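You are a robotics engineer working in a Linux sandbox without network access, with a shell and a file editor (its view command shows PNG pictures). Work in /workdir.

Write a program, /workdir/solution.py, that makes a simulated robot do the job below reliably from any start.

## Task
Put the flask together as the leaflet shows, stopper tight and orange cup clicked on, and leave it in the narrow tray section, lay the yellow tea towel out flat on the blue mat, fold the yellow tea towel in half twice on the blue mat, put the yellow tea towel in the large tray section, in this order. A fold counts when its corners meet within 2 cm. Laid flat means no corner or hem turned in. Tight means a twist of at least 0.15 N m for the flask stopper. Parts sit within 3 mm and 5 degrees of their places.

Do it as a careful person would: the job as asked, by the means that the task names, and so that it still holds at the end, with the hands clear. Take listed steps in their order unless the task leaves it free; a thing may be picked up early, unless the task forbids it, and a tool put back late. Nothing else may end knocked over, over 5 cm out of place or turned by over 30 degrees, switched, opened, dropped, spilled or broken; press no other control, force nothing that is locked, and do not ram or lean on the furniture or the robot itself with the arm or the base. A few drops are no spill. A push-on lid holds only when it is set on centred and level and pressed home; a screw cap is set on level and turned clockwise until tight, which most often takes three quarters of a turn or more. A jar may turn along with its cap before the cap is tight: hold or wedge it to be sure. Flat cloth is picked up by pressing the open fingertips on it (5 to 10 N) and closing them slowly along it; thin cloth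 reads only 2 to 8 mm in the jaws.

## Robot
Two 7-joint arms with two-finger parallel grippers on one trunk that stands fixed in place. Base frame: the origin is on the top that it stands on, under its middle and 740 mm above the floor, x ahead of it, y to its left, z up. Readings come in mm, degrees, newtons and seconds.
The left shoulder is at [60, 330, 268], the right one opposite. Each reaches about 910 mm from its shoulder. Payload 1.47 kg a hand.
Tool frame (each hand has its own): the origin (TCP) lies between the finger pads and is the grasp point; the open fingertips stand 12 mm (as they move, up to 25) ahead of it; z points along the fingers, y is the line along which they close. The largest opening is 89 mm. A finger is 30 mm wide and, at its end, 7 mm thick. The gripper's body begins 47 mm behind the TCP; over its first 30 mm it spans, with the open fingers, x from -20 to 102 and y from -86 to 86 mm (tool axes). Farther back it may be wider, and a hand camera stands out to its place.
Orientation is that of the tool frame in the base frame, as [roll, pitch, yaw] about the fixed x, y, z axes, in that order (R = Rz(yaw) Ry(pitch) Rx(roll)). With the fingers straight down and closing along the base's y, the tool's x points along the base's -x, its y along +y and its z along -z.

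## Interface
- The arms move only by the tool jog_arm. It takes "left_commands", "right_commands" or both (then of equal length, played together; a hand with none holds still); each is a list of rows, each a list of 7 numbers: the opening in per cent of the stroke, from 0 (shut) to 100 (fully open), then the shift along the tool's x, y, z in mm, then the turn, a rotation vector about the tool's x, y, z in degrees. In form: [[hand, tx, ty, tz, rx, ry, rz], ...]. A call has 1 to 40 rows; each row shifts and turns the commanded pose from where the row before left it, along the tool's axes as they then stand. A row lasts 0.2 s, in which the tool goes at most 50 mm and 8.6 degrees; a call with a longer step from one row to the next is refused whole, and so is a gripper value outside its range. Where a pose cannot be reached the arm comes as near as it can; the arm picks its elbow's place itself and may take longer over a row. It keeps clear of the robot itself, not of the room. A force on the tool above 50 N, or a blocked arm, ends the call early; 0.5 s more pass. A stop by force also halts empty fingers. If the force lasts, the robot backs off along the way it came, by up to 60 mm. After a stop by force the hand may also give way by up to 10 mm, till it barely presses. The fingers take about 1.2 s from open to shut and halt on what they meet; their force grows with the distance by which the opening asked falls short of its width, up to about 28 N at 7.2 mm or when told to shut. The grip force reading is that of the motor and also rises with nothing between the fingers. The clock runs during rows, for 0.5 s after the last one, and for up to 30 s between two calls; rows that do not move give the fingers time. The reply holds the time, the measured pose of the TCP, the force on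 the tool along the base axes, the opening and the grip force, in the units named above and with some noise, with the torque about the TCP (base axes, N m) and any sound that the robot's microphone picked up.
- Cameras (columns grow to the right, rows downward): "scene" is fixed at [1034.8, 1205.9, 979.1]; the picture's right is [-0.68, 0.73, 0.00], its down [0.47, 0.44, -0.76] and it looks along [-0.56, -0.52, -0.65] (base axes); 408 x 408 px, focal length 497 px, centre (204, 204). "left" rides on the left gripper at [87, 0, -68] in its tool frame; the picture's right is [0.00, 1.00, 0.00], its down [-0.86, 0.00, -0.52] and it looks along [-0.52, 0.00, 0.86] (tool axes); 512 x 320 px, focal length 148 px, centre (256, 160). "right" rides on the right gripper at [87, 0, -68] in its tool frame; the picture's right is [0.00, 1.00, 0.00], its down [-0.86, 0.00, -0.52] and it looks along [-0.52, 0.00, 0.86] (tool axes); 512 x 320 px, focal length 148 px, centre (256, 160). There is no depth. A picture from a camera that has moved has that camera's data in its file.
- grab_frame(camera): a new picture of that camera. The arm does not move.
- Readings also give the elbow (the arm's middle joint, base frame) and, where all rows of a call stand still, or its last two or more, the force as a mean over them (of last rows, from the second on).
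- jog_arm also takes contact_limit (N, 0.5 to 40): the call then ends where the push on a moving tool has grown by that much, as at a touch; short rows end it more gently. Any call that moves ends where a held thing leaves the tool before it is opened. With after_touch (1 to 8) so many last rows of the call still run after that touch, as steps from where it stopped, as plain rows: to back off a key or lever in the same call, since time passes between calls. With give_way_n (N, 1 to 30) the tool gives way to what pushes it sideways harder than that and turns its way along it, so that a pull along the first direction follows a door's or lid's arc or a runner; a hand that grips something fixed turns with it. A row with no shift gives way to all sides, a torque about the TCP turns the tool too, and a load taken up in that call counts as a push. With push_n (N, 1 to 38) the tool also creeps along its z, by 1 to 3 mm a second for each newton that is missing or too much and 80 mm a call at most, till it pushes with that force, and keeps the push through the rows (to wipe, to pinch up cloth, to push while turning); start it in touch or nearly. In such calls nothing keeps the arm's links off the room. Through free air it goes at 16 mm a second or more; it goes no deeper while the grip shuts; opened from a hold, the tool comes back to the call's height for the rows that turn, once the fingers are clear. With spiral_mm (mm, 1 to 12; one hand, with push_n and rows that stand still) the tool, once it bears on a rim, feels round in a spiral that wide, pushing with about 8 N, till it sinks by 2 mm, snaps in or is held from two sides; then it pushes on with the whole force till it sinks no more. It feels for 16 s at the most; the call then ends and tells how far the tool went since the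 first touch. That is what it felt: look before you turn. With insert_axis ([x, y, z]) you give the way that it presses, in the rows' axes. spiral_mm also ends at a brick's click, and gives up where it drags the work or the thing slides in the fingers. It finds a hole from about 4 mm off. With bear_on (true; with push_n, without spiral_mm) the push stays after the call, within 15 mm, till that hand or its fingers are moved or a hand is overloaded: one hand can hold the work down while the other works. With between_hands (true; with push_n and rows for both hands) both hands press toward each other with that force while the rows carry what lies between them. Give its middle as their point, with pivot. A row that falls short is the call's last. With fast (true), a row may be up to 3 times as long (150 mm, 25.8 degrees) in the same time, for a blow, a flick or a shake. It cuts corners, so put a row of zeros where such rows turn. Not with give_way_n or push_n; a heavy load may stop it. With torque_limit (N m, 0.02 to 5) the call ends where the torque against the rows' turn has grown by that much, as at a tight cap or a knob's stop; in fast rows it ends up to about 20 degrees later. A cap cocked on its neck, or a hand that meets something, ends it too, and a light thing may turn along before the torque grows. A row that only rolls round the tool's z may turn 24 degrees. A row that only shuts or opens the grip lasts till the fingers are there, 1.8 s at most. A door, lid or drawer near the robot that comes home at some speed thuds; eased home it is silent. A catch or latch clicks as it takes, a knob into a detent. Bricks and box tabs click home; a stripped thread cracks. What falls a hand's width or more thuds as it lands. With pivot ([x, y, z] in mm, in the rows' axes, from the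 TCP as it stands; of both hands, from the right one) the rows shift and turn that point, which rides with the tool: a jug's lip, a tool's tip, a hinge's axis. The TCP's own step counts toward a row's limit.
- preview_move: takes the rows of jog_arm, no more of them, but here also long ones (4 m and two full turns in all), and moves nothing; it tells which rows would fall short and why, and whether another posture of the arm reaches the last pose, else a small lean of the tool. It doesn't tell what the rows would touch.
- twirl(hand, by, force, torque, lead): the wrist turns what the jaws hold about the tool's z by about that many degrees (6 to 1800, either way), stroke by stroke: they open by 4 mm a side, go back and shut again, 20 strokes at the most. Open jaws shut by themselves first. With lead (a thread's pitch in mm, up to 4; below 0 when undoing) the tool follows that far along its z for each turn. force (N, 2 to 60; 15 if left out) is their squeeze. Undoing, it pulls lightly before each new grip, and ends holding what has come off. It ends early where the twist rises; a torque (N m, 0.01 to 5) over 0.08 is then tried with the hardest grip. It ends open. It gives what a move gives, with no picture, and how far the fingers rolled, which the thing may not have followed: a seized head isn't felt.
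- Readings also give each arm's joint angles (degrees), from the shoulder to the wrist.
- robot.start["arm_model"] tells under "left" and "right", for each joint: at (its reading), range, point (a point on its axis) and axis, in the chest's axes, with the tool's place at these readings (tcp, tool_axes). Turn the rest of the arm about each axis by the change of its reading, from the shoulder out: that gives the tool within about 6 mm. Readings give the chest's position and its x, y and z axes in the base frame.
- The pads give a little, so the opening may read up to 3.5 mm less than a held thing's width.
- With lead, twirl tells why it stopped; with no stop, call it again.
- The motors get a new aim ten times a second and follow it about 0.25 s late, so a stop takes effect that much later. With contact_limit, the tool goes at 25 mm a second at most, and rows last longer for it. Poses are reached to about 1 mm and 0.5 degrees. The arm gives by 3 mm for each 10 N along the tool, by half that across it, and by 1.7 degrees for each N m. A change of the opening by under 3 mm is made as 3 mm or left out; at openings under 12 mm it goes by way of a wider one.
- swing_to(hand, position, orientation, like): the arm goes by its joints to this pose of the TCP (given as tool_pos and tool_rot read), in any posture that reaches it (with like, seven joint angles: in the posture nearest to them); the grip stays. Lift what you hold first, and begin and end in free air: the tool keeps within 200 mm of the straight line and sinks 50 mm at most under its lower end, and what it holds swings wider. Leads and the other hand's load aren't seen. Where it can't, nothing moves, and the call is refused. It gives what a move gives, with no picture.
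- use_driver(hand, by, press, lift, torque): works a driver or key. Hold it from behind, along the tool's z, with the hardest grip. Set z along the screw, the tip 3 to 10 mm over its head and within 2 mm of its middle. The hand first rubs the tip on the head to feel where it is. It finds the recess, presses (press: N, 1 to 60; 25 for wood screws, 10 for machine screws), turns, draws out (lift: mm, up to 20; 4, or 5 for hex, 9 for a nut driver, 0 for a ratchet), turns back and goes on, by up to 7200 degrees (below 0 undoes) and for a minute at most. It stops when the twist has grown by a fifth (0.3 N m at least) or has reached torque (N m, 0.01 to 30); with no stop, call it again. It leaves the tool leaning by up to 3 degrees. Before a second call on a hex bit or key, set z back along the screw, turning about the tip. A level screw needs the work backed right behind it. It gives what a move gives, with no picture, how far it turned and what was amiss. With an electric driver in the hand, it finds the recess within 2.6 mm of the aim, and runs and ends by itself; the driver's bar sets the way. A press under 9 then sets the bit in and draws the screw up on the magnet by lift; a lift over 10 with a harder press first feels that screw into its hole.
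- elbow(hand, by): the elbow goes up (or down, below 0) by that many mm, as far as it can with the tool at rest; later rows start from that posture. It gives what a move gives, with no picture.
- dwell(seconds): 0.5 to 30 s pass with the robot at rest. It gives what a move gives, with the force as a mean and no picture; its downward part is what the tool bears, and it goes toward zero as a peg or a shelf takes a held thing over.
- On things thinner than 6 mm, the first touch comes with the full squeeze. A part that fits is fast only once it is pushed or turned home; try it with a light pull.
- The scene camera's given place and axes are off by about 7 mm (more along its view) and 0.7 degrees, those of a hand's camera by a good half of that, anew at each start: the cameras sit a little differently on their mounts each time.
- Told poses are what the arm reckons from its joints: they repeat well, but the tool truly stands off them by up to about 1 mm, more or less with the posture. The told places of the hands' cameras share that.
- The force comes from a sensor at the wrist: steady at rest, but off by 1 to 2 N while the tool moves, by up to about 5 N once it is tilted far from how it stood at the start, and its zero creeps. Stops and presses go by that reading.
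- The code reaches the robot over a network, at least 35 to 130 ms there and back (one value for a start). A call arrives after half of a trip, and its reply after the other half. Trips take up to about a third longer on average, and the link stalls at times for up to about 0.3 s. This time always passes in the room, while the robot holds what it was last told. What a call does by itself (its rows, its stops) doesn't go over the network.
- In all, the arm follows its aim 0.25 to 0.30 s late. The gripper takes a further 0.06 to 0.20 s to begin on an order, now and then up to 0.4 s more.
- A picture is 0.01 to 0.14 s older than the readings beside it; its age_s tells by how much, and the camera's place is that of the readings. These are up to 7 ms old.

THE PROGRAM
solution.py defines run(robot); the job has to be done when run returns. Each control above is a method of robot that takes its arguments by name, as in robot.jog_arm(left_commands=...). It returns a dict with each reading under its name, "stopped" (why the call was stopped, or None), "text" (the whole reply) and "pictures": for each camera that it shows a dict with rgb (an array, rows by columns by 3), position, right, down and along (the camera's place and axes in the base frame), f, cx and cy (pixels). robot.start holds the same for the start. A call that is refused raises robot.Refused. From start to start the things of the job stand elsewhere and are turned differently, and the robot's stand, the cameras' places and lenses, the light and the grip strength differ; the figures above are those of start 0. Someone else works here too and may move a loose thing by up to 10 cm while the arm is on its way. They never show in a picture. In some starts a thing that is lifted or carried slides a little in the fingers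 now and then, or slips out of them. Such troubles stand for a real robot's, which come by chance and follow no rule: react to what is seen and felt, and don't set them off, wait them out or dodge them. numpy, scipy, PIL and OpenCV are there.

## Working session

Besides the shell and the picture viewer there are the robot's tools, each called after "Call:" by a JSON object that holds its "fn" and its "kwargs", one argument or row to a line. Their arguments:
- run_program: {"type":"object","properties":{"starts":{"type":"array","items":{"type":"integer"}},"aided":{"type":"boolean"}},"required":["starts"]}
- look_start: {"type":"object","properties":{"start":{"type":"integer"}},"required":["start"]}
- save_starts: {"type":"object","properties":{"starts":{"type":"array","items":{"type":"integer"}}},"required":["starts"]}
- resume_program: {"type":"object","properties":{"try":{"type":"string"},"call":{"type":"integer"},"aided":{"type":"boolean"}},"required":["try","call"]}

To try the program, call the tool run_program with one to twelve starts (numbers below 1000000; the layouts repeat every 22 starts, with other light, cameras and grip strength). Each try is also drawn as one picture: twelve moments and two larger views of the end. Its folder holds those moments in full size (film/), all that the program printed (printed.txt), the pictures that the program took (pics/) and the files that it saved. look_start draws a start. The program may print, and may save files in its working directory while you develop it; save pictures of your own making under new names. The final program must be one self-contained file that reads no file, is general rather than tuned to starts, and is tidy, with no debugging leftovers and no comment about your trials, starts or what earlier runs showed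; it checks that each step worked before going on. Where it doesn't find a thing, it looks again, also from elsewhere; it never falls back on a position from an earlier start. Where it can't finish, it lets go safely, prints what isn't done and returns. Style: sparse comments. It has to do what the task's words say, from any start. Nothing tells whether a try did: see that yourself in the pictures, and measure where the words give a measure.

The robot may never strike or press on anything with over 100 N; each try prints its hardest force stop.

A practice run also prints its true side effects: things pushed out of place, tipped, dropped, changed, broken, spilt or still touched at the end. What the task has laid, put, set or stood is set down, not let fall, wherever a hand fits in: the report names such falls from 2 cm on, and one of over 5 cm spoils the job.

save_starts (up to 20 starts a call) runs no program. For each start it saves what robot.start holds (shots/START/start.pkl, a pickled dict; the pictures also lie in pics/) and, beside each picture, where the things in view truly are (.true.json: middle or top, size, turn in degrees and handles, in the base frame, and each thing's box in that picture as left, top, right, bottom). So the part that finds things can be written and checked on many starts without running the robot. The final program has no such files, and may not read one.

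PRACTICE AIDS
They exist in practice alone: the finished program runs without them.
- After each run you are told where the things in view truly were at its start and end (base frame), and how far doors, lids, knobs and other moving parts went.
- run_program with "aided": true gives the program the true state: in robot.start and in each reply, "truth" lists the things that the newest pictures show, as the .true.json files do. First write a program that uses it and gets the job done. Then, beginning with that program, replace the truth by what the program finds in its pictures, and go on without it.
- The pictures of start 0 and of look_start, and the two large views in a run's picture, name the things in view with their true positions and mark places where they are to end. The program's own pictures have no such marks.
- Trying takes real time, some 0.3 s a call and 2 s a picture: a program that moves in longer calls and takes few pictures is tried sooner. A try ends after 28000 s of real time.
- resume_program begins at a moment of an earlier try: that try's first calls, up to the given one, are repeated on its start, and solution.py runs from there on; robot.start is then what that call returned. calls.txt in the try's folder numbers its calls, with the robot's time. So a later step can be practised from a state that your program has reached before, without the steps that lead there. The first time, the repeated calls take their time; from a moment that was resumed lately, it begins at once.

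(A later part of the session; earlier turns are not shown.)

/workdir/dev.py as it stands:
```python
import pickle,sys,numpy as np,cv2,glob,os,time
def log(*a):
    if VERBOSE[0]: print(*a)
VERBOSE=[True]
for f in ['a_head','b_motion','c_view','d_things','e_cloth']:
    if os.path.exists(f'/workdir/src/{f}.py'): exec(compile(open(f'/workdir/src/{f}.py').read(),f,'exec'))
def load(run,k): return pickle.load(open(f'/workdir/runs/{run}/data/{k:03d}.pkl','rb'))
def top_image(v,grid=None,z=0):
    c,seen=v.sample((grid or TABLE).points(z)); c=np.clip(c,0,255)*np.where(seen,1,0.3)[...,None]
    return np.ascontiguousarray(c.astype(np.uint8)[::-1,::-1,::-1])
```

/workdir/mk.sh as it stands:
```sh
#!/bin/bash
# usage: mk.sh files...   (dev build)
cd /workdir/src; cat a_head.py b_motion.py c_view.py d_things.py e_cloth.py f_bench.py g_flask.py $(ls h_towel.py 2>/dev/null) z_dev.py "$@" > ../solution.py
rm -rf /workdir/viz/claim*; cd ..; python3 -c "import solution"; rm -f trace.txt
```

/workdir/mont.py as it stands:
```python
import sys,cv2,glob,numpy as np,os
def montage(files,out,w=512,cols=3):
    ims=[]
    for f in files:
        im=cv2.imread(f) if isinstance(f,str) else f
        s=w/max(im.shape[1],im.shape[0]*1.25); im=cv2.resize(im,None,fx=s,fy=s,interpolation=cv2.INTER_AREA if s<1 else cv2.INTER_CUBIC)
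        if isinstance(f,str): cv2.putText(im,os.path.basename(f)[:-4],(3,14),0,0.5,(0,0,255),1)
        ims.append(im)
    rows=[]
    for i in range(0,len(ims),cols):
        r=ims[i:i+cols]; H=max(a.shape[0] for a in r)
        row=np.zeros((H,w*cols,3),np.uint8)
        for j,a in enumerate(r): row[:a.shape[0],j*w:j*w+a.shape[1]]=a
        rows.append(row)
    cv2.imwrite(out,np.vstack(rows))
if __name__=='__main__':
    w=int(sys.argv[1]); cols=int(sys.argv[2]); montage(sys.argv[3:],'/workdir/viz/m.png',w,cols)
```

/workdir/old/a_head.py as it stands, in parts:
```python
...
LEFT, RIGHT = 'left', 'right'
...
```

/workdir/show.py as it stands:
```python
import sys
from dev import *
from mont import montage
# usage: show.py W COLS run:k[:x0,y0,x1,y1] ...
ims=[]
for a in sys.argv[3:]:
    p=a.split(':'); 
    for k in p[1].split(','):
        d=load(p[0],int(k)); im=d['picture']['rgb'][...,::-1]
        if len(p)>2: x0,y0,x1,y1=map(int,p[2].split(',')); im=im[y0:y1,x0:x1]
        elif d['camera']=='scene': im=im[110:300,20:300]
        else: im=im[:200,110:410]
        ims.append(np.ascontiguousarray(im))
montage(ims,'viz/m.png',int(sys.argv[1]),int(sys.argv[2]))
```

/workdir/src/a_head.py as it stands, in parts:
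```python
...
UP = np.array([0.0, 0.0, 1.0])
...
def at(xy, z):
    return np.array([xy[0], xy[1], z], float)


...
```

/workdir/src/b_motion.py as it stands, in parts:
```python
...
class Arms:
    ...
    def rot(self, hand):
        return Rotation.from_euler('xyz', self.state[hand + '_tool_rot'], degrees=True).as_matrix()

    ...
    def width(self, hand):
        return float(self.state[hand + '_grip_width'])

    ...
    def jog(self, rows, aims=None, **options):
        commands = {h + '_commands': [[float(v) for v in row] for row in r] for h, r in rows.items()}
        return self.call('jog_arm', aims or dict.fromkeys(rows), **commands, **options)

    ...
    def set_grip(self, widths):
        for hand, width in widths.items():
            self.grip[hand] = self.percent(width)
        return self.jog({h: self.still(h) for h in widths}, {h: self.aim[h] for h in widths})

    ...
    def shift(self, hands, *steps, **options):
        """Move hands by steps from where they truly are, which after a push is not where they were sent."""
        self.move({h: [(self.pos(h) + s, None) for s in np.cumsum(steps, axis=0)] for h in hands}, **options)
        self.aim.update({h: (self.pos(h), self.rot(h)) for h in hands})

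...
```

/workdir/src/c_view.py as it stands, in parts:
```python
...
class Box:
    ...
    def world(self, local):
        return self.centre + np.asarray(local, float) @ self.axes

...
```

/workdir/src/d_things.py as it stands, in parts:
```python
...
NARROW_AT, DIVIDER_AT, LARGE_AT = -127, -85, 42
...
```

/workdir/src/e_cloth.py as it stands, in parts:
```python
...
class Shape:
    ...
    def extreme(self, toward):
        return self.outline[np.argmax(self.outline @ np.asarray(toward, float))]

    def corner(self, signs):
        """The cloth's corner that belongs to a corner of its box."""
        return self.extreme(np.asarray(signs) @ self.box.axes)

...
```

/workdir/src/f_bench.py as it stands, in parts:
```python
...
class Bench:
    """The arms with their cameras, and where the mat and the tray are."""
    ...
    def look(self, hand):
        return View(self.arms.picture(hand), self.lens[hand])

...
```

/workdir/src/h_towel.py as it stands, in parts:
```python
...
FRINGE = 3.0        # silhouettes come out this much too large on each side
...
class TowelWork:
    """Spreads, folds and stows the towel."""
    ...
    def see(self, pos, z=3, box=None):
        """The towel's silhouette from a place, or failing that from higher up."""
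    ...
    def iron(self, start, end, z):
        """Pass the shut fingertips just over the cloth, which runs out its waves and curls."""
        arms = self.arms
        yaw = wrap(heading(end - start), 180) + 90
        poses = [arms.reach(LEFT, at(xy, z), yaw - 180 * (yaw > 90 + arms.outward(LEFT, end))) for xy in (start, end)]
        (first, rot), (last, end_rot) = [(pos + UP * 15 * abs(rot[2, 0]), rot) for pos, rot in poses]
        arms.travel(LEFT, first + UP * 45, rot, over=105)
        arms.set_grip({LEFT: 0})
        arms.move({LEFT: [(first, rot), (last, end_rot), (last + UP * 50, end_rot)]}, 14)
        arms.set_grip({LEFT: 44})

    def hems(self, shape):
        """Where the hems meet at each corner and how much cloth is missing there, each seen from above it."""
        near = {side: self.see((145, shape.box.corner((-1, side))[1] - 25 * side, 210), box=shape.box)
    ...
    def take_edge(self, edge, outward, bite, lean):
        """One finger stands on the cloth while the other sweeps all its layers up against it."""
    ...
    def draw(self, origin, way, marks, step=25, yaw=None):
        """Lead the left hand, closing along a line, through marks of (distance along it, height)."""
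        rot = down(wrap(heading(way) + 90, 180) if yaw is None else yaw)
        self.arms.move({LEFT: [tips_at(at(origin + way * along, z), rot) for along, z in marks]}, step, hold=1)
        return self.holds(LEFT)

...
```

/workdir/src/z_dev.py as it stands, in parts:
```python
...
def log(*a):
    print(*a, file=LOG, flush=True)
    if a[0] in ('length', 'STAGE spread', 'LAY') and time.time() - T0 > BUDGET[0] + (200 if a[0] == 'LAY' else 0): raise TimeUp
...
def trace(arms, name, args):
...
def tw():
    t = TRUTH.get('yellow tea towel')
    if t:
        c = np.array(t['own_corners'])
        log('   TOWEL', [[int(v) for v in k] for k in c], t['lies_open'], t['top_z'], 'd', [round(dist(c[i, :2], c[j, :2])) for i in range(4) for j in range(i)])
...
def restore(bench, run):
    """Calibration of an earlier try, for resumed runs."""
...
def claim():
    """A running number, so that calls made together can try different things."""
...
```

View /workdir/viz/m.png

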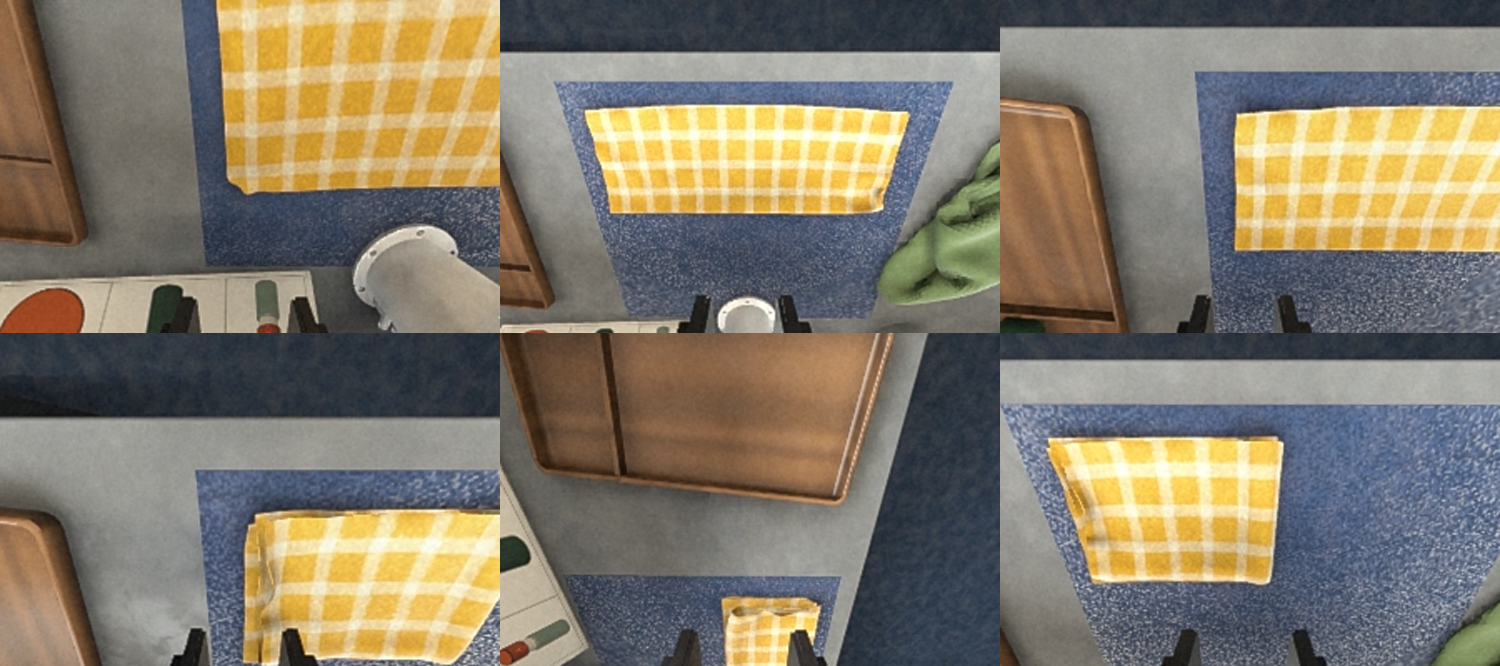

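```bash
cd /workdir && python3 - <<'E'
import json,glob
for f in glob.glob('shots/2/pics/*scene*.true.json'):
    d=json.load(open(f))
    for t in (d if isinstance(d,list) else d.get('things',[])): print(t.get('name'),t.get('centre'),t.get('size'),t.get('yaw'))
E
cat > src/x3.py <<'E'

def run(robot):
    bench = Bench(robot); arms = bench.arms
    restore(bench, '011_start2')
    v = claim()
    work = TowelWork(bench)
    tray = bench.tray
    def snap(s=''):
        bench.look(LEFT); log('note', s, arms.width(LEFT)); tw()
    bite, inset, how = [(66, 58, 'pin'), (66, 58, 'high'), (60, 50, 'plain'), (72, 66, 'pin')][v]
    log('VARIANT', bite, inset, how)
    shape = work.see((350, 470, 210), 10)
    along = shape.box.axes[1]
    near, far = [shape.extreme(np.array([s, 1]) @ shape.box.axes) - FRINGE * along for s in (-1, 1)]
    edge = shape.box.corner((1, 1)) - along * FRINGE - shape.box.axes[0] * (inset + FRINGE)
    work.take_edge(edge, along, bite, 6)
    snap('grasped')
    work.draw(edge, -along, [(110, 100), (150, 170), (150, 235)])
    snap('hung')
    line, yaw = (tray.world((0, inset - 76)), tray.axes[0]), tray.yaw - 90
    work.draw(*line, [(-60, 235)], 30, yaw)
    L = 218 - bite
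    end = 146 - bite
    work.draw(*line, [(-60, L + 18)], 20, yaw)
    work.draw(*line, [(-62, L + 6), (-30, L - 18), (end - 50, 72), (end - 15, 42)], 20, yaw)
    snap('laid')
    out = np.sign(arms.rot(LEFT)[0, 1])
    if how == 'pin':
        work.draw(*line, [(end, 20)], 10, yaw)
        snap('down')
        arms.jog({LEFT: [[g, 0, out * 5, 0, 0, 0, 0] for g in (20, 31, 42, 53, 64, 75)] + [[75] + [0] * 6] * 2})
        arms.grip[LEFT] = 75
    elif how == 'high':
        work.draw(*line, [(end + 8, 40)], 10, yaw)
        arms.set_grip({LEFT: 70})
    else:
        work.draw(*line, [(end + 4, 22)], 10, yaw)
        arms.set_grip({LEFT: 36})
    snap('open')
    arms.shift([LEFT], UP * 70)
    snap('lifted')
    for z in (32, 26, 22):
        work.iron(tray.world((end - 10, -55)), tray.world((150, -55)), z)
        snap('ironed %d' % z)
    work.see(at(tray.world((LARGE_AT, 0)) - (20, 0), 200), 18)
E
./mk.sh x3.py
```

```text
narrow tray section None [208.0, 78.0] 86.0
flask body [106.0, 649.0, 68.0] [58.0, 58.0, 136.0] -89.0
tea strainer [500.0, 694.0, 21.0] [22.0, 22.0, 42.0] 52.0
white cup [308.0, 642.0, 20.0] [47.0, 46.0, 40.0] 81.0
flask stopper [429.0, 644.0, 16.0] [39.0, 38.0, 31.0] 40.0
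orange cup [199.0, 641.0, 26.0] [58.0, 57.0, 52.0] -113.0
yellow tea towel [230.0, 400.0, 20.0] None None
blue mat None [510.0, 400.0] 90.0
large tray section None [208.0, 248.0] 86.0
flask leaflet [-73.0, 646.0, 133.0] [420.0, 193.0, 265.0] 91.0
picnic tray [257.0, 815.0, 14.0] [220.0, 345.0, 28.0] 86.0
green shorts [281.0, -72.0, 30.0] None None
```

Call:
{"fn": "resume_program", "kwargs": {
  "try": "039_start2",
  "call": 131,
  "aided": true
}}

```text
start 2: the program ran to its end; ended at 294 s after 44 calls; force stops 0; side effects: none; picture: runs/048_start2/film.png
truly, at the start (base frame, mm): narrow tray section top [130.0, 823.0, 6.0], turned 86.0 degrees; flask body middle [106.0, 649.0, 68.0], turned -89.0 degrees; tea strainer middle [500.0, 694.0, 21.0], turned 52.0 degrees; white cup middle [308.0, 642.0, 20.0], turned 81.0 degrees; flask stopper middle [429.0, 644.0, 16.0], turned 40.0 degrees; orange cup middle [199.0, 641.0, 26.0], turned -113.0 degrees; yellow tea towel middle [230.0, 400.0, 20.0], its own corners [[256.0, 375.0, 2.0], [186.0, 320.0, 2.0], [237.0, 408.0, 27.0], [278.0, 554.0, 2.0]], 26% lying open; blue mat top [267.0, 327.0, 1.0], turned 90.0 degrees; large tray section top [299.0, 812.0, 6.0], turned 86.0 degrees; flask leaflet middle [-73.0, 646.0, 133.0], turned 91.0 degrees; picnic tray middle [257.0, 815.0, 14.0], turned 86.0 degrees; green shorts middle [281.0, -72.0, 30.0], its own corners (two of the hem, then the upper outer ends) [[232.0, -30.0, 1.0], [252.0, -138.0, 1.0], [270.0, -158.0, 35.0], [178.0, -68.0, 2.0]], the middle of its top edge [308.0, -154.0, 49.0], 23% lying open
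truly, at the end (base frame, mm): narrow tray section top [130.0, 823.0, 6.0], turned 86.0 degrees; flask body middle [106.0, 649.0, 68.0], turned -89.0 degrees; tea strainer middle [500.0, 694.0, 21.0], turned 52.0 degrees; white cup middle [308.0, 642.0, 20.0], turned 81.0 degrees; flask stopper middle [429.0, 644.0, 16.0], turned 40.0 degrees; orange cup middle [199.0, 641.0, 26.0], turned -113.0 degrees; yellow tea towel middle [297.0, 804.0, 11.0], its own corners [[400.0, 738.0, 22.0], [399.0, 743.0, 32.0], [388.0, 738.0, 7.0], [401.0, 736.0, 16.0]], 25% lying open; blue mat top [267.0, 327.0, 1.0], turned 90.0 degrees; large tray section top [299.0, 812.0, 6.0], turned 86.0 degrees; picnic tray middle [257.0, 815.0, 14.0], turned 86.0 degrees; green shorts middle [281.0, -72.0, 30.0], its own corners (two of the hem, then the upper outer ends) [[232.0, -30.0, 1.0], [252.0, -138.0, 1.0], [270.0, -158.0, 35.0], [178.0, -68.0, 2.0]], the middle of its top edge [308.0, -154.0, 49.0], 23% lying open; flask leaflet middle [-73.0, 646.0, 133.0], turned 91.0 degrees; long divider middle [172.0, 1161.0, 27.0], turned 180.0 degrees; folded beige shorts middle [286.0, -433.0, 24.0], turned 91.0 degrees; short divider middle [172.0, 1193.0, 27.0], turned -180.0 degrees; folded blue shorts middle [294.0, -430.0, 8.0], turned 89.0 degrees
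```

```bash
cd /workdir && cat > st.py <<'E'
import re,sys,ast,numpy as np
for run in sys.argv[1:]:
    print('==',run); tag=''; pic=0
    for l in open(f'runs/{run}/trace.txt'):
        l=l.strip()
        if l.startswith('PIC'): pic=int(l.split()[1])
        if l.startswith('VARIANT') and ':' not in l: print(l)
        if l.startswith('note'): tag=l[5:]
        if l.startswith('TOWEL'):
            m=re.match(r'TOWEL (\[\[.*\]\]) ([\d.]+) ([\d.]+)',l); c=np.array(ast.literal_eval(m[1]))
            d=max(np.linalg.norm(c[i,:2]-c[j,:2]) for i in range(4) for j in range(i)); d3=max(np.linalg.norm(c[i]-c[j]) for i in range(4) for j in range(i))
            print(' P%d %-16s'%(pic,tag),' | '.join('%d %d %d'%tuple(p) for p in c),' xy %d 3d %d top %s'%(d,d3,m[3])); tag=''
E
python3 st.py 048_start2; python3 show.py 400 4 048_start2:2,3,4,5,6,7,8,11
```

```text
== 048_start2
VARIANT 66 58 pin
 P1                  444 554 11 | 438 547 21 | 438 555 7 | 442 553 9  xy 9 3d 16 top 23.0
 P2 grasped 6.0      435 503 49 | 432 477 71 | 430 499 36 | 430 507 46  xy 30 3d 41 top 71.0
 P3 hung 6.0         438 416 261 | 433 386 281 | 432 413 248 | 434 418 258  xy 32 3d 42 top 282.0
 P4 laid 5.3         323 742 69 | 297 755 87 | 332 748 53 | 332 746 63  xy 36 3d 49 top 88.0
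 P5 down 5.3         337 741 48 | 311 755 65 | 348 748 32 | 347 745 42  xy 37 3d 50 top 66.0
 P6 open 66.5        386 737 26 | 380 742 42 | 383 738 7 | 386 735 20  xy 9 3d 35 top 42.0
 P7 lifted 66.5      386 737 26 | 380 742 42 | 383 738 7 | 386 735 20  xy 9 3d 35 top 42.0
 P8 ironed 32 43.2   386 737 26 | 380 742 41 | 384 739 7 | 387 735 20  xy 9 3d 34 top 41.0
 P9 ironed 26 44.0   387 737 25 | 382 741 39 | 388 739 7 | 388 736 19  xy 7 3d 32 top 39.0
 P10 ironed 22 43.2   400 738 22 | 399 743 32 | 388 738 7 | 401 736 16  xy 13 3d 27 top 32.0
 P11                  400 738 22 | 399 743 32 | 388 738 7 | 401 736 16  xy 13 3d 27 top 32.0
```

View /workdir/viz/m.png

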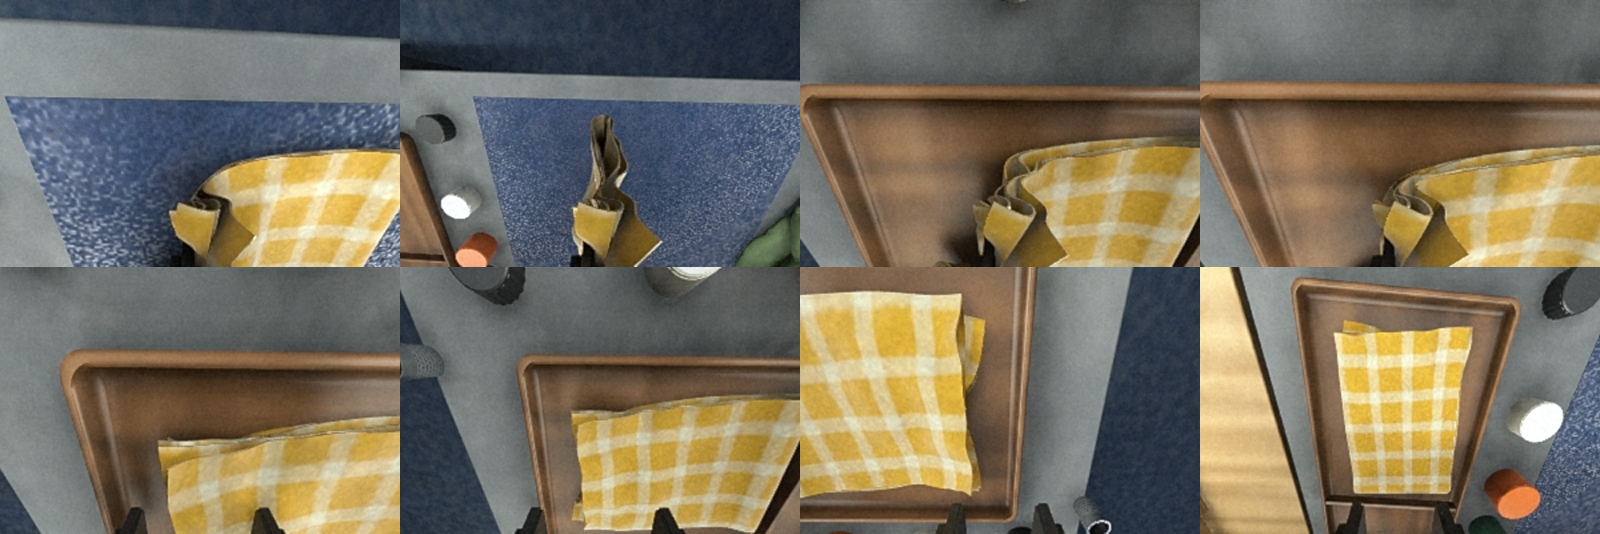

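```bash
cd /workdir && python3 - <<'E'
s=open('src/x3.py').read()
s=s.replace("[(66, 58, 'pin'), (66, 58, 'high'), (60, 50, 'plain'), (72, 66, 'pin')][v]","[(66, 58, 'high'), (58, 48, 'pin'), (74, 66, 'pin')][v]")
s=s.replace("""    for z in (32, 26, 22):
        work.iron(tray.world((end - 10, -55)), tray.world((150, -55)), z)
        snap('ironed %d' % z)
""","""    arms.set_grip({LEFT: 0})
    for u in (60, 85, 105, 125):
        work.draw(tray.world((0, -56)), tray.axes[0], [(u, 55), (u, 15), (u, 15), (u, 55)], 15, yaw)
        snap('pat %d' % u)
    arms.set_grip({LEFT: 44})
""")
open('src/x3.py','w').write(s)
E
./mk.sh x3.py
```

```text
(no output)
```

Call:
{"fn": "resume_program", "kwargs": {
  "try": "039_start2",
  "call": 131,
  "aided": true
}}

```text
start 2: the program ran to its end; ended at 276 s after 34 calls; force stops 0; side effects: none; picture: runs/049_start2/film.png
truly, at the start (base frame, mm): narrow tray section top [130.0, 823.0, 6.0], turned 86.0 degrees; flask body middle [106.0, 649.0, 68.0], turned -89.0 degrees; tea strainer middle [500.0, 694.0, 21.0], turned 52.0 degrees; white cup middle [308.0, 642.0, 20.0], turned 81.0 degrees; flask stopper middle [429.0, 644.0, 16.0], turned 40.0 degrees; orange cup middle [199.0, 641.0, 26.0], turned -113.0 degrees; yellow tea towel middle [230.0, 400.0, 20.0], its own corners [[256.0, 375.0, 2.0], [186.0, 320.0, 2.0], [237.0, 408.0, 27.0], [278.0, 554.0, 2.0]], 26% lying open; blue mat top [267.0, 327.0, 1.0], turned 90.0 degrees; large tray section top [299.0, 812.0, 6.0], turned 86.0 degrees; flask leaflet middle [-73.0, 646.0, 133.0], turned 91.0 degrees; picnic tray middle [257.0, 815.0, 14.0], turned 86.0 degrees; green shorts middle [281.0, -72.0, 30.0], its own corners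 (two of the hem, then the upper outer ends) [[232.0, -30.0, 1.0], [252.0, -138.0, 1.0], [270.0, -158.0, 35.0], [178.0, -68.0, 2.0]], the middle of its top edge [308.0, -154.0, 49.0], 23% lying open
truly, at the end (base frame, mm): narrow tray section top [130.0, 823.0, 6.0], turned 86.0 degrees; flask body middle [106.0, 649.0, 68.0], turned -89.0 degrees; tea strainer middle [500.0, 694.0, 21.0], turned 52.0 degrees; white cup middle [308.0, 642.0, 20.0], turned 81.0 degrees; flask stopper middle [429.0, 644.0, 16.0], turned 40.0 degrees; orange cup middle [199.0, 641.0, 26.0], turned -113.0 degrees; yellow tea towel middle [297.0, 807.0, 10.0], its own corners [[401.0, 740.0, 11.0], [396.0, 742.0, 23.0], [399.0, 734.0, 7.0], [400.0, 735.0, 9.0]], 25% lying open; blue mat top [267.0, 327.0, 1.0], turned 90.0 degrees; large tray section top [299.0, 812.0, 6.0], turned 86.0 degrees; picnic tray middle [257.0, 815.0, 14.0], turned 86.0 degrees; green shorts middle [281.0, -72.0, 30.0], its own corners (two of the hem, then the upper outer ends) [[232.0, -30.0, 1.0], [252.0, -138.0, 1.0], [270.0, -158.0, 35.0], [178.0, -68.0, 2.0]], the middle of its top edge [308.0, -154.0, 49.0], 23% lying open; flask leaflet middle [-73.0, 646.0, 133.0], turned 91.0 degrees; long divider middle [172.0, 1161.0, 27.0], turned 180.0 degrees; folded beige shorts middle [286.0, -433.0, 24.0], turned 91.0 degrees; short divider middle [172.0, 1193.0, 27.0], turned -180.0 degrees; folded blue shorts middle [294.0, -430.0, 8.0], turned 89.0 degrees
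```

Call:
{"fn": "resume_program", "kwargs": {
  "try": "039_start2",
  "call": 131,
  "aided": true
}}

```text
start 2: the program ran to its end; ended at 272 s after 35 calls; force stops 0; side effects: none; picture: runs/050_start2/film.png
truly, at the start (base frame, mm): narrow tray section top [130.0, 823.0, 6.0], turned 86.0 degrees; flask body middle [106.0, 649.0, 68.0], turned -89.0 degrees; tea strainer middle [500.0, 694.0, 21.0], turned 52.0 degrees; white cup middle [308.0, 642.0, 20.0], turned 81.0 degrees; flask stopper middle [429.0, 644.0, 16.0], turned 40.0 degrees; orange cup middle [199.0, 641.0, 26.0], turned -113.0 degrees; yellow tea towel middle [230.0, 400.0, 20.0], its own corners [[256.0, 375.0, 2.0], [186.0, 320.0, 2.0], [237.0, 408.0, 27.0], [278.0, 554.0, 2.0]], 26% lying open; blue mat top [267.0, 327.0, 1.0], turned 90.0 degrees; large tray section top [299.0, 812.0, 6.0], turned 86.0 degrees; flask leaflet middle [-73.0, 646.0, 133.0], turned 91.0 degrees; picnic tray middle [257.0, 815.0, 14.0], turned 86.0 degrees; green shorts middle [281.0, -72.0, 30.0], its own corners (two of the hem, then the upper outer ends) [[232.0, -30.0, 1.0], [252.0, -138.0, 1.0], [270.0, -158.0, 35.0], [178.0, -68.0, 2.0]], the middle of its top edge [308.0, -154.0, 49.0], 23% lying open
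truly, at the end (base frame, mm): narrow tray section top [130.0, 823.0, 6.0], turned 86.0 degrees; flask body middle [106.0, 649.0, 68.0], turned -89.0 degrees; tea strainer middle [500.0, 694.0, 21.0], turned 52.0 degrees; white cup middle [308.0, 642.0, 20.0], turned 81.0 degrees; flask stopper middle [429.0, 644.0, 16.0], turned 40.0 degrees; orange cup middle [199.0, 641.0, 26.0], turned -113.0 degrees; yellow tea towel middle [287.0, 805.0, 12.0], its own corners [[388.0, 735.0, 8.0], [388.0, 739.0, 12.0], [379.0, 735.0, 7.0], [386.0, 737.0, 7.0]], 25% lying open; blue mat top [267.0, 327.0, 1.0], turned 90.0 degrees; large tray section top [299.0, 812.0, 6.0], turned 86.0 degrees; picnic tray middle [257.0, 815.0, 14.0], turned 86.0 degrees; green shorts middle [281.0, -72.0, 30.0], its own corners (two of the hem, then the upper outer ends) [[232.0, -30.0, 1.0], [252.0, -138.0, 1.0], [270.0, -158.0, 35.0], [178.0, -68.0, 2.0]], the middle of its top edge [308.0, -154.0, 49.0], 23% lying open; flask leaflet middle [-73.0, 646.0, 133.0], turned 91.0 degrees; long divider middle [172.0, 1161.0, 27.0], turned 180.0 degrees; folded beige shorts middle [286.0, -433.0, 24.0], turned 91.0 degrees; short divider middle [172.0, 1193.0, 27.0], turned -180.0 degrees; folded blue shorts middle [294.0, -430.0, 8.0], turned 89.0 degrees
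```

Call:
{"fn": "resume_program", "kwargs": {
  "try": "039_start2",
  "call": 131,
  "aided": true
}}

```text
start 2: the program ran to its end; ended at 272 s after 35 calls; force stops 0; side effects: none; picture: runs/051_start2/film.png
truly, at the start (base frame, mm): narrow tray section top [130.0, 823.0, 6.0], turned 86.0 degrees; flask body middle [106.0, 649.0, 68.0], turned -89.0 degrees; tea strainer middle [500.0, 694.0, 21.0], turned 52.0 degrees; white cup middle [308.0, 642.0, 20.0], turned 81.0 degrees; flask stopper middle [429.0, 644.0, 16.0], turned 40.0 degrees; orange cup middle [199.0, 641.0, 26.0], turned -113.0 degrees; yellow tea towel middle [230.0, 400.0, 20.0], its own corners [[256.0, 375.0, 2.0], [186.0, 320.0, 2.0], [237.0, 408.0, 27.0], [278.0, 554.0, 2.0]], 26% lying open; blue mat top [267.0, 327.0, 1.0], turned 90.0 degrees; large tray section top [299.0, 812.0, 6.0], turned 86.0 degrees; flask leaflet middle [-73.0, 646.0, 133.0], turned 91.0 degrees; picnic tray middle [257.0, 815.0, 14.0], turned 86.0 degrees; green shorts middle [281.0, -72.0, 30.0], its own corners (two of the hem, then the upper outer ends) [[232.0, -30.0, 1.0], [252.0, -138.0, 1.0], [270.0, -158.0, 35.0], [178.0, -68.0, 2.0]], the middle of its top edge [308.0, -154.0, 49.0], 23% lying open
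truly, at the end (base frame, mm): narrow tray section top [130.0, 823.0, 6.0], turned 86.0 degrees; flask body middle [106.0, 649.0, 68.0], turned -89.0 degrees; tea strainer middle [500.0, 694.0, 21.0], turned 52.0 degrees; white cup middle [308.0, 642.0, 20.0], turned 81.0 degrees; flask stopper middle [429.0, 644.0, 16.0], turned 40.0 degrees; orange cup middle [199.0, 641.0, 26.0], turned -113.0 degrees; yellow tea towel middle [292.0, 805.0, 11.0], its own corners [[395.0, 737.0, 9.0], [392.0, 738.0, 17.0], [396.0, 745.0, 7.0], [394.0, 740.0, 7.0]], 26% lying open; blue mat top [267.0, 327.0, 1.0], turned 90.0 degrees; large tray section top [299.0, 812.0, 6.0], turned 86.0 degrees; picnic tray middle [257.0, 815.0, 14.0], turned 86.0 degrees; green shorts middle [281.0, -72.0, 30.0], its own corners (two of the hem, then the upper outer ends) [[232.0, -30.0, 1.0], [252.0, -138.0, 1.0], [270.0, -158.0, 35.0], [178.0, -68.0, 2.0]], the middle of its top edge [308.0, -154.0, 49.0], 23% lying open; flask leaflet middle [-73.0, 646.0, 133.0], turned 91.0 degrees; long divider middle [172.0, 1161.0, 27.0], turned 180.0 degrees; folded beige shorts middle [286.0, -433.0, 24.0], turned 91.0 degrees; short divider middle [172.0, 1193.0, 27.0], turned -180.0 degrees; folded blue shorts middle [294.0, -430.0, 8.0], turned 89.0 degrees
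```

```bash
cd /workdir; ls runs | tail -4; python3 st.py $(ls runs | tail -3)
```

```text
048_start2
049_start2
050_start2
051_start2
== 049_start2
VARIANT 66 58 high
 P1                  444 554 11 | 438 547 21 | 438 555 7 | 442 553 9  xy 9 3d 16 top 23.0
 P2 grasped 5.3      436 504 46 | 432 477 70 | 430 499 33 | 431 509 44  xy 32 3d 43 top 71.0
 P3 hung 5.3         438 416 259 | 432 387 281 | 431 411 245 | 433 420 256  xy 33 3d 43 top 282.0
 P4 laid 4.8         324 741 68 | 297 755 87 | 333 749 51 | 334 745 61  xy 38 3d 51 top 88.0
 P5 open 69.5        401 740 13 | 396 742 25 | 399 734 7 | 400 735 10  xy 8 3d 19 top 25.0
 P6 lifted 69.5      401 740 13 | 396 742 25 | 399 734 7 | 400 735 10  xy 8 3d 19 top 25.0
 P7 pat 60 0.0       401 740 13 | 396 742 25 | 399 734 7 | 400 735 10  xy 8 3d 19 top 25.0
 P8 pat 85 0.0       401 740 13 | 396 742 25 | 399 734 7 | 400 735 10  xy 8 3d 19 top 25.0
 P9 pat 105 0.0      401 740 12 | 396 742 24 | 399 734 7 | 400 735 10  xy 8 3d 19 top 24.0
 P10 pat 125 0.0      401 740 11 | 396 742 23 | 399 734 7 | 400 735 9  xy 8 3d 18 top 23.0
 P11                  401 740 11 | 396 742 23 | 399 734 7 | 400 735 9  xy 8 3d 18 top 23.0
== 050_start2
VARIANT 58 48 pin
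 P1                  444 554 11 | 438 547 21 | 438 555 7 | 442 553 9  xy 9 3d 16 top 23.0
 P2 grasped 6.8      442 503 39 | 434 509 44 | 430 511 22 | 434 507 30  xy 14 3d 22 top 58.0
 P3 hung 6.8         441 407 250 | 434 412 256 | 428 418 234 | 433 412 242  xy 17 3d 23 top 270.0
 P4 laid 6.0         331 736 59 | 337 744 66 | 345 747 43 | 339 744 50  xy 17 3d 24 top 77.0
 P5 down 6.0         347 735 37 | 352 743 44 | 361 747 21 | 355 743 28  xy 18 3d 25 top 54.0
 P6 open 67.2        377 735 11 | 384 739 23 | 379 735 7 | 378 737 9  xy 8 3d 17 top 29.0
 P7 lifted 67.2      377 735 11 | 384 739 23 | 379 735 7 | 378 737 9  xy 8 3d 17 top 29.0
 P8 pat 60 0.0       377 735 11 | 384 739 23 | 379 735 7 | 378 737 9  xy 8 3d 17 top 29.0
 P9 pat 85 0.0       377 735 11 | 384 739 22 | 379 735 7 | 378 737 9  xy 8 3d 16 top 29.0
 P10 pat 105 0.0      387 735 8 | 387 739 12 | 379 735 7 | 386 737 7  xy 8 3d 10 top 29.0
 P11 pat 125 0.0      388 735 8 | 388 739 12 | 379 735 7 | 386 737 7  xy 9 3d 11 top 29.0
 P12                  388 735 8 | 388 739 12 | 379 735 7 | 386 737 7  xy 9 3d 11 top 29.0
== 051_start2
VARIANT 74 66 pin
 P1                  444 554 11 | 438 547 21 | 438 555 7 | 442 553 9  xy 9 3d 16 top 23.0
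 P2 grasped 10.9     420 514 33 | 415 517 51 | 413 512 24 | 428 504 45  xy 18 3d 27 top 76.0
 P3 hung 10.9        421 435 248 | 415 436 265 | 414 433 238 | 430 424 257  xy 19 3d 27 top 289.0
 P4 laid 9.5         339 749 52 | 339 755 66 | 340 756 42 | 334 744 58  xy 13 3d 24 top 99.0
 P5 down 9.5         354 749 32 | 354 754 45 | 356 757 20 | 350 744 36  xy 14 3d 25 top 78.0
 P6 open 67.2        388 739 11 | 388 741 23 | 387 745 11 | 383 738 12  xy 8 3d 12 top 33.0
 P7 lifted 67.2      388 739 11 | 388 741 23 | 387 745 11 | 383 738 12  xy 8 3d 12 top 33.0
 P8 pat 60 0.0       388 739 11 | 388 741 23 | 387 745 11 | 383 738 12  xy 8 3d 12 top 33.0
 P9 pat 85 0.0       393 739 14 | 391 741 27 | 394 747 13 | 388 738 15  xy 10 3d 15 top 30.0
 P10 pat 105 0.0      395 737 9 | 392 738 17 | 396 745 7 | 394 740 7  xy 8 3d 12 top 28.0
 P11 pat 125 0.0      395 737 9 | 392 738 17 | 396 745 7 | 394 740 7  xy 8 3d 12 top 28.0
 P12                  395 737 9 | 392 738 17 | 396 745 7 | 394 740 7  xy 8 3d 12 top 28.0
```

```bash
cd /workdir; python3 ev.py spread 047 045 | cut -c1-330
```

```text
33  || LOST 473[31] 420[-3] 455[20] 379[--] 457[-1] 459[13] 415[-3] 476[31] M L1=0.76(P38) L-1v1=0.88(P39) g11,0,11,4 i i g9,1,14,7 L1=0.93(P46) 
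34  || 490[31] M L1=0.90(P37) L-1v2=0.99(P38) g0,7,1,4 i L1=0.96(P43) L-1v0=0.99(P44) L1=0.97(P45) L-1v1=0.96(P46) g1,6,3,4 FLAT  || 
35  || 410[-1] 443[-3] 502[20] M 523[20] M L1=0.41(P35) 457[-2] 430[-0] 436[-2] 434[-0] 441[13] 
36  || 470[-1] M L1=0.47(P30) 464[-3] 422[3-] 448[-3] 443[-1] 412[-2] 421[-0] 478[20] M L1=0.84(P40) 501[20] 
37  || 474[-0] M L1=0.56(P37) 470[-0] LOST 456[-0] 472[-2] M LOST L1=0.80(P43) L-1v2=1.00(P44) g0,9,4,7 i g1,9,4,7 FLAT 
38  || 512[31] M L1=0.97(P30) L-1v0=0.95(P31) g1,0,3,4 FLAT  || 366[-3] 419[--] 304[--] 
39  || 469[3-] M L1=0.55(P30) 462[--] 416[-1] 462[-2] 495[20] M L1=0.83(P36) L-1v1=0.97(P37) g0,6,6,4 FLAT  || 
40  || LOST 333[13] 462[-1] 406[03] 473[3-] M L1=0.92(P33) L-1v2=0.99(P34) g5,1,4,8 i g5,3,4,1 FLAT  || 368[-3] 451[31] 374[03] 
41  || 436[-1] 462[-3] 429[-1] 448[1-] 454[-0] 512[02] M L1=0.98(P35) L-1v0=0.96(P36) g6,3,5,4 FLAT  || 
42  || 466[31] M 447[--] 457[-3] 436[-2] 461[2-] 431[-3] 454[3-] 497[31] M L1=0.42(P49) 421[1-] 
43  || 441[-1] LOST 439[-3] 464[-0] 402[-2] 474[-2] M 437[--] 425[-0] 449[-2] 456[20] 439[-3] 
44  || 433[31] LOST 428[-3] 477[-2] 486[20] M L1=0.82(P33) L-1v0=0.94(P34) g6,-2,8,8 i i g6,-1,8,6 FLAT 
22 
23  || 466[-0] M L1=0.55(P30) FORCE 441[-0] 399[--] 369[-1] 441[-2] 509[20] M L1=0.89(P37) L-1=0.96(P38) L1=0.94(P39) L-1=0.95(P40) L1=0.94(P41) L-1=0.95(P42) L1=0.93(P43) 519[-2] LOST M L1=0.50(P46) 513[02] M L1=0.84(P49) L-1=0.93(P50) 
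24  || 434[-1] 465[1-] M L1=0.85(P31) L-1=0.99(P32) L1=0.93(P33) L-1=0.97(P34) L1=0.94(P35) L-1=0.97(P36) L1=0.92(P37) 452[31] 447[-3] 451[-1] 455[1-] 411[-0] 438[31] 407[-3] 473[31] M L1=0.45(P48) 457[--] 413[--] 438[--] 399[--] 424[-0] 472[02] 431[-0] 498[02] M L1=0.92(P59) 
25  || LOST 331[21] 420[-3] 437[-1] 388[--] 440[--] 407[-1] 481[13] M L1=0.54(P37) 436[-3] 460[3-] 417[-3] 410[-1] 423[1-] 421[13] 478[31] M L1=0.52(P47) 470[-1] M L1=0.84(P50) L-1=0.97(P51) L1=0.94(P52) L-1=0.95(P53) L1=0.93(P54) L-1=0.95(P55) L1=0.94(P56) 533[02] 461[-0] 418[-2] 464[20] 504[02] 
26  || 505[20] M L1=0.94(P30) L-1=0.96(P31) L1=0.91(P32) L-1=0.97(P33) FLAT 
27  || 482[31] M L1=0.55(P44) 397[-3] 407[--] 415[--] 406[-1] 456[-3] 495[13] M L1=0.81(P53) L-1=0.95(P54) L1=0.92(P55) L-1=0.97(P56) L1=0.93(P57) L-1=0.97(P58) FLAT 
28 
29  || LOST 456[-1] 492[13] M 504[13] M L1=0.77(P34) L-1=0.97(P35) L1=0.89(P36) L-1=0.97(P37) L1=0.90(P38) L-1=0.95(P39) L1=0.90(P40) 474[-0] M LOST L1=0.81(P43) L-1=0.92(P44) FLAT 
30  || 371[-3] 461[-0] 470[02] M L1=0.88(P39) L-1=0.89(P40) L1=0.97(P41) L-1=0.92(P42) L1=0.92(P43) L-1=0.87(P44) L1=0.93(P45) 466[-0] M L1=0.44(P48) 442[-0] 406[-2] 402[-0] 390[--] 406[-0] 516[02] M L1=0.78(P57) L-1=0.95(P58) 
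31  || 501[31] M L1=0.83(P30) L-1=0.95(P31) FLAT 
32  || 456[-1] LOST 399[--] 417[-0] 515[02] M L1=0.90(P33) L-1=0.93(P34) L1=0.97(P35) L-1=0.93(P36) L1=0.96(P37) L-1=0.97(P38) FLAT 
```

```bash
cd /workdir && cat > t_str.py <<'E'
import re,sys,ast,glob,numpy as np
for run in sorted(glob.glob('runs/%s*'%sys.argv[1])):
    T=None; pin=None; lastrot=None; pic=0; lastp=None
    for l in open(run+'/trace.txt'):
        l=l.strip().replace('np.float64','').replace('array','')
        if l.startswith('PIC'): pic=int(l.split()[1])
        m=re.search(r' L p(\[.*?\]) r(\[.*?\])',l)
        if m: lastrot=ast.literal_eval(m[2]); lastp=np.array(ast.literal_eval(m[1]))
        if l.startswith('TOWEL'): T=np.array(ast.literal_eval(re.match(r'TOWEL (\[\[.*\]\])',l)[1]))
        if l.startswith('pinch') and 'right' not in l and T is not None:
            m=re.search(r"\]\), ([\d.]+), 'c(\d)@(\d+)'",l); k=int(m[2])
            cam=np.array([np.cos(np.radians(lastrot[2])),np.sin(np.radians(lastrot[2]))])
            v=T[k,:2]-lastp[:2]
            pin=(k,int(m[3]),float(m[1]),round(float(v@cam)),T[k,2])
        if l.startswith('length') and pin:
            k=pin[0]; way=np.array([-245,495.])/552
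            print(run[-2:],'P%d'%pic,'c%d@%2d w%4.1f camside %3d z%2d'%pin,'| len %d'%float(l.split()[1]),'diag %d'%np.linalg.norm(T[k,:2]-T[(k+2)%4,:2]),'head %d'%((T[k,:2]-lastp[:2]*0-[222,0])@way),'tail',T[(k+2)%4].tolist(),re.findall(r'c\d@\d+',l))
E
python3 t_str.py 047 | cut -c1-130
```

```text
33 P28 c3@35 w11.2 camside  35 z 2 | len 473 diag 464 head 510 tail [504, 205, 0] ['c3@11', 'c1@3']
33 P29 c1@26 w 2.0 camside  27 z 0 | len 420 diag 335 head 449 tail [335, 196, 11] ['c1@108', 'c3@5']
33 P30 c2@19 w 2.9 camside  18 z 2 | len 455 diag 427 head 540 tail [399, 216, 4] ['c2@28', 'c0@1']
33 P31 c1@ 8 w 4.4 camside   7 z20 | len 379 diag 243 head 508 tail [334, 351, 25] ['c1@70', 'c2@54']
33 P32 c2@54 w 2.9 camside -13 z15 | len 457 diag 284 head 377 tail [424, 218, 3] ['c3@87', 'c1@3']
33 P33 c0@17 w 2.4 camside -16 z 3 | len 459 diag 118 head 283 tail [383, 280, 13] ['c1@30', 'c3@5']
33 P35 c1@23 w 2.9 camside   9 z13 | len 415 diag 378 head 522 tail [408, 253, 8] ['c1@47', 'c3@1']
33 P36 c3@26 w 2.4 camside  27 z 8 | len 476 diag 444 head 509 tail [397, 159, 2] ['c3@20', 'c1@35']
34 P35 c3@29 w 2.4 camside  29 z 2 | len 490 diag 468 head 451 tail [425, 82, 4] ['c3@23', 'c1@5']
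35 P28 c3@28 w 2.4 camside  28 z 2 | len 410 diag 341 head 474 tail [401, 238, 2] ['c3@56', 'c1@30']
35 P29 c0@31 w 2.0 camside  15 z22 | len 443 diag 306 head 428 tail [376, 213, 3] ['c1@59', 'c3@5']
35 P30 c2@25 w 2.4 camside  -2 z 3 | len 502 diag 496 head 510 tail [453, 130, 2] ['c2@5', 'c0@3']
35 P33 c2@21 w 3.5 camside  21 z 2 | len 523 diag 523 head 588 tail [478, 205, 1] ['c2@3', 'c0@3']
35 P36 c0@23 w 4.4 camside  23 z 9 | len 457 diag 385 head 497 tail [404, 217, 2] ['c0@69', 'c2@9']
35 P37 c2@31 w 3.5 camside  30 z 2 | len 430 diag 331 head 476 tail [364, 233, 2] ['c2@77', 'c0@30']
35 P38 c1@66 w 2.9 camside -66 z48 | len 436 diag 368 head 504 tail [354, 222, 15] ['c1@65', 'c2@12']
35 P39 c2@24 w 4.4 camside  22 z 7 | len 434 diag 360 head 472 tail [314, 178, 9] ['c2@71', 'c0@2']
35 P40 c1@40 w 2.9 camside -40 z30 | len 441 diag 422 head 530 tail [379, 198, 2] ['c1@21', 'c3@5']
36 P28 c3@12 w 2.4 camside  12 z 2 | len 470 diag 414 head 518 tail [374, 192, 5] ['c3@58', 'c1@4']
36 P31 c1@56 w 8.8 camside -20 z 2 | len 464 diag 341 head 472 tail [308, 192, 11] ['c1@115', 'c3@27']
36 P32 c3@26 w 4.4 camside  12 z11 | len 422 diag 360 head 498 tail [377, 231, 6] ['c3@43', 'c1@123']
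36 P33 c1@106 w 2.7 camside -59 z 6 | len 448 diag 290 head 379 tail [359, 191, 2] ['c0@126', 'c3@41']
36 P34 c3@26 w 2.0 camside  -3 z 2 | len 443 diag 391 head 506 tail [325, 192, 13] ['c3@48', 'c1@26']
36 P35 c0@51 w 3.6 camside -51 z 2 | len 412 diag 369 head 497 tail [406, 236, 8] ['c0@46', 'c2@5']
36 P36 c2@29 w 2.4 camside  29 z 8 | len 421 diag 346 head 463 tail [358, 199, 5] ['c2@82', 'c0@20']
36 P38 c2@54 w 4.1 camside -53 z37 | len 478 diag 475 head 578 tail [447, 232, 2] ['c2@3', 'c0@6']
36 P41 c2@26 w 2.7 camside  26 z 6 | len 501 diag 508 head 578 tail [325, 141, 2] ['c2@11', 'c0@7']
37 P35 c3@19 w 1.6 camside  17 z 2 | len 474 diag 277 head 412 tail [376, 233, 2] ['c2@162', 'c0@7']
37 P38 c2@88 w 2.3 camside -42 z 2 | len 470 diag 305 head 452 tail [435, 270, 4] ['c3@142', 'c0@3']
37 P40 c3@114 w 1.6 camside -65 z 7 | len 456 diag 270 head 442 tail [391, 278, 4] ['c3@163', 'c0@8']
37 P41 c0@22 w 2.9 camside  22 z 2 | len 472 diag 389 head 468 tail [341, 158, 11] ['c0@80', 'c2@7']
38 P28 c3@26 w 2.6 camside  26 z 2 | len 512 diag 489 head 508 tail [487, 158, 2] ['c3@23', 'c1@1']
38 P51 c1@136 w 3.5 camside -116 z 3 | len 366 diag 289 head 513 tail [275, 310, 2] ['c1@128', 'c3@16']
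38 P52 c3@15 w 2.6 camside   8 z 2 | len 419 diag 308 head 478 tail [366, 261, 3] ['c3@58', 'c1@108']
38 P53 c2@93 w 2.9 camside -87 z15 | len 304 diag 237 head 534 tail [268, 354, 19] ['c2@49', 'c0@50']
39 P28 c3@26 w 2.3 camside  26 z 2 | len 469 diag 445 head 532 tail [361, 173, 2] ['c3@24', 'c1@68']
39 P31 c1@35 w11.7 camside -16 z 9 | len 462 diag 320 head 468 tail [363, 235, 3] ['c1@103', 'c3@54']
39 P32 c3@31 w 3.9 camside -20 z 3 | len 416 diag 374 head 507 tail [385, 229, 2] ['c3@50', 'c1@5']
39 P33 c0@111 w 3.6 camside  76 z 4 | len 462 diag 338 head 399 tail [456, 187, 2] ['c0@119', 'c2@18']
39 P34 c2@25 w 5.2 camside  19 z 2 | len 495 diag 468 head 561 tail [447, 225, 21] ['c2@22', 'c0@9']
40 P28 c3@29 w 0.9 camside  29 z 2 | len 333 diag 300 head 190 tail [438, 606, 1] ['c1@27', 'c3@32']
40 P29 c3@31 w 9.7 camside -13 z 2 | len 462 diag 402 head 470 tail [444, 188, 2] ['c3@47', 'c1@14']
40 P30 c0@22 w 5.3 camside  13 z30 | len 406 diag 290 head 484 tail [289, 256, 11] ['c0@38', 'c3@19']
40 P31 c3@24 w 2.9 camside  18 z16 | len 473 diag 424 head 489 tail [375, 151, 13] ['c3@37', 'c1@67']
40 P48 c0@16 w 4.4 camside  13 z 3 | len 368 diag 289 head 480 tail [285, 255, 18] ['c0@74', 'c3@16']
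40 P49 c3@27 w 2.9 camside  23 z 9 | len 451 diag 429 head 504 tail [480, 228, 5] ['c3@32', 'c1@2']
40 P50 c0@41 w 2.9 camside  -5 z 2 | len 374 diag 133 head 495 tail [305, 466, 3] ['c0@38', 'c3@5']
41 P28 c3@27 w 2.8 camside  27 z 2 | len 436 diag 347 head 435 tail [365, 169, 2] ['c3@53', 'c1@44']
41 P29 c1@22 w 2.3 camside -13 z 2 | len 462 diag 359 head 419 tail [331, 140, 2] ['c1@110', 'c3@6']
41 P30 c2@24 w 2.3 camside -24 z 2 | len 429 diag 208 head 305 tail [325, 170, 9] ['c3@114', 'c1@4']
41 P31 c1@23 w 2.8 camside  24 z15 | len 448 diag 393 head 492 tail [375, 187, 2] ['c1@16', 'c3@87']
41 P32 c2@27 w 2.8 camside  27 z 2 | len 454 diag 377 head 408 tail [360, 105, 9] ['c2@71', 'c0@6']
41 P33 c0@22 w 2.8 camside  22 z 9 | len 512 diag 471 head 501 tail [418, 132, 25] ['c0@32', 'c2@12']
42 P37 c3@13 w 2.4 camside   3 z 2 | len 466 diag 426 head 476 tail [438, 163, 2] ['c3@42', 'c1@1']
42 P40 c3@ 6 w 3.3 camside  -6 z21 | len 447 diag 373 head 511 tail [366, 224, 2] ['c3@49', 'c1@59']
42 P41 c1@44 w 3.3 camside -13 z 2 | len 457 diag 366 head 477 tail [355, 194, 2] ['c1@69', 'c3@26']
42 P42 c0@29 w 2.9 camside  29 z 2 | len 436 diag 339 head 445 tail [392, 203, 9] ['c0@94', 'c2@3']
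42 P43 c2@25 w 3.3 camside  25 z 9 | len 461 diag 396 head 540 tail [392, 246, 2] ['c2@34', 'c1@47']
42 P44 c0@ 4 w 3.3 camside   0 z 2 | len 431 diag 276 head 459 tail [380, 282, 16] ['c1@50', 'c3@16']
42 P45 c3@28 w 2.4 camside  24 z18 | len 454 diag 414 head 506 tail [373, 177, 2] ['c3@21', 'c0@49']
42 P47 c3@ 8 w 3.3 camside   7 z25 | len 497 diag 483 head 553 tail [378, 157, 18] ['c3@7', 'c1@7']
42 P50 c1@12 w 2.0 camside  13 z28 | len 421 diag 341 head 519 tail [398, 287, 2] ['c1@38', 'c2@134']
43 P30 c3@14 w 2.4 camside   2 z 2 | len 441 diag 389 head 467 tail [414, 182, 4] ['c3@51', 'c1@2']
43 P31 c0@29 w 2.8 camside   6 z16 | len 439 diag 191 head 320 tail [406, 249, 6] ['c1@73', 'c3@37']
43 P32 c2@83 w 3.6 camside -46 z 6 | len 464 diag 376 head 463 tail [430, 210, 2] ['c2@91', 'c0@26']
43 P33 c0@28 w 3.6 camside  16 z 2 | len 402 diag 291 head 454 tail [379, 259, 11] ['c1@83', 'c2@35']
43 P34 c0@106 w 3.2 camside -106 z21 | len 474 diag 427 head 535 tail [394, 217, 3] ['c0@113', 'c2@1']
43 P37 c0@84 w 2.4 camside -53 z 7 | len 437 diag 330 head 457 tail [360, 220, 2] ['c0@106', 'c2@109']
43 P38 c2@90 w 2.8 camside -52 z 2 | len 425 diag 285 head 392 tail [334, 202, 2] ['c3@120', 'c0@2']
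43 P39 c0@84 w 3.6 camside  60 z 2 | len 449 diag 355 head 425 tail [402, 168, 13] ['c0@101', 'c2@6']
43 P40 c3@14 w 4.0 camside  10 z 2 | len 456 diag 128 head 277 tail [426, 272, 7] ['c2@4', 'c0@3']
43 P41 c3@97 w 4.0 camside  75 z 2 | len 439 diag 332 head 97 tail [201, 469, 21] ['c0@103', 'c3@2']
44 P28 c3@27 w 5.2 camside  27 z 2 | len 433 diag 379 head 498 tail [390, 216, 2] ['c3@30', 'c1@29']
44 P29 c1@14 w 2.0 camside   9 z 2 | len 428 diag 349 head 468 tail [420, 238, 2] ['c1@64', 'c3@36']
44 P30 c0@25 w 2.8 camside  16 z 2 | len 477 diag 421 head 440 tail [502, 164, 1] ['c0@58', 'c2@2']
44 P31 c2@29 w 2.5 camside  29 z 1 | len 486 diag 447 head 549 tail [350, 187, 2] ['c2@26', 'c0@17']
```

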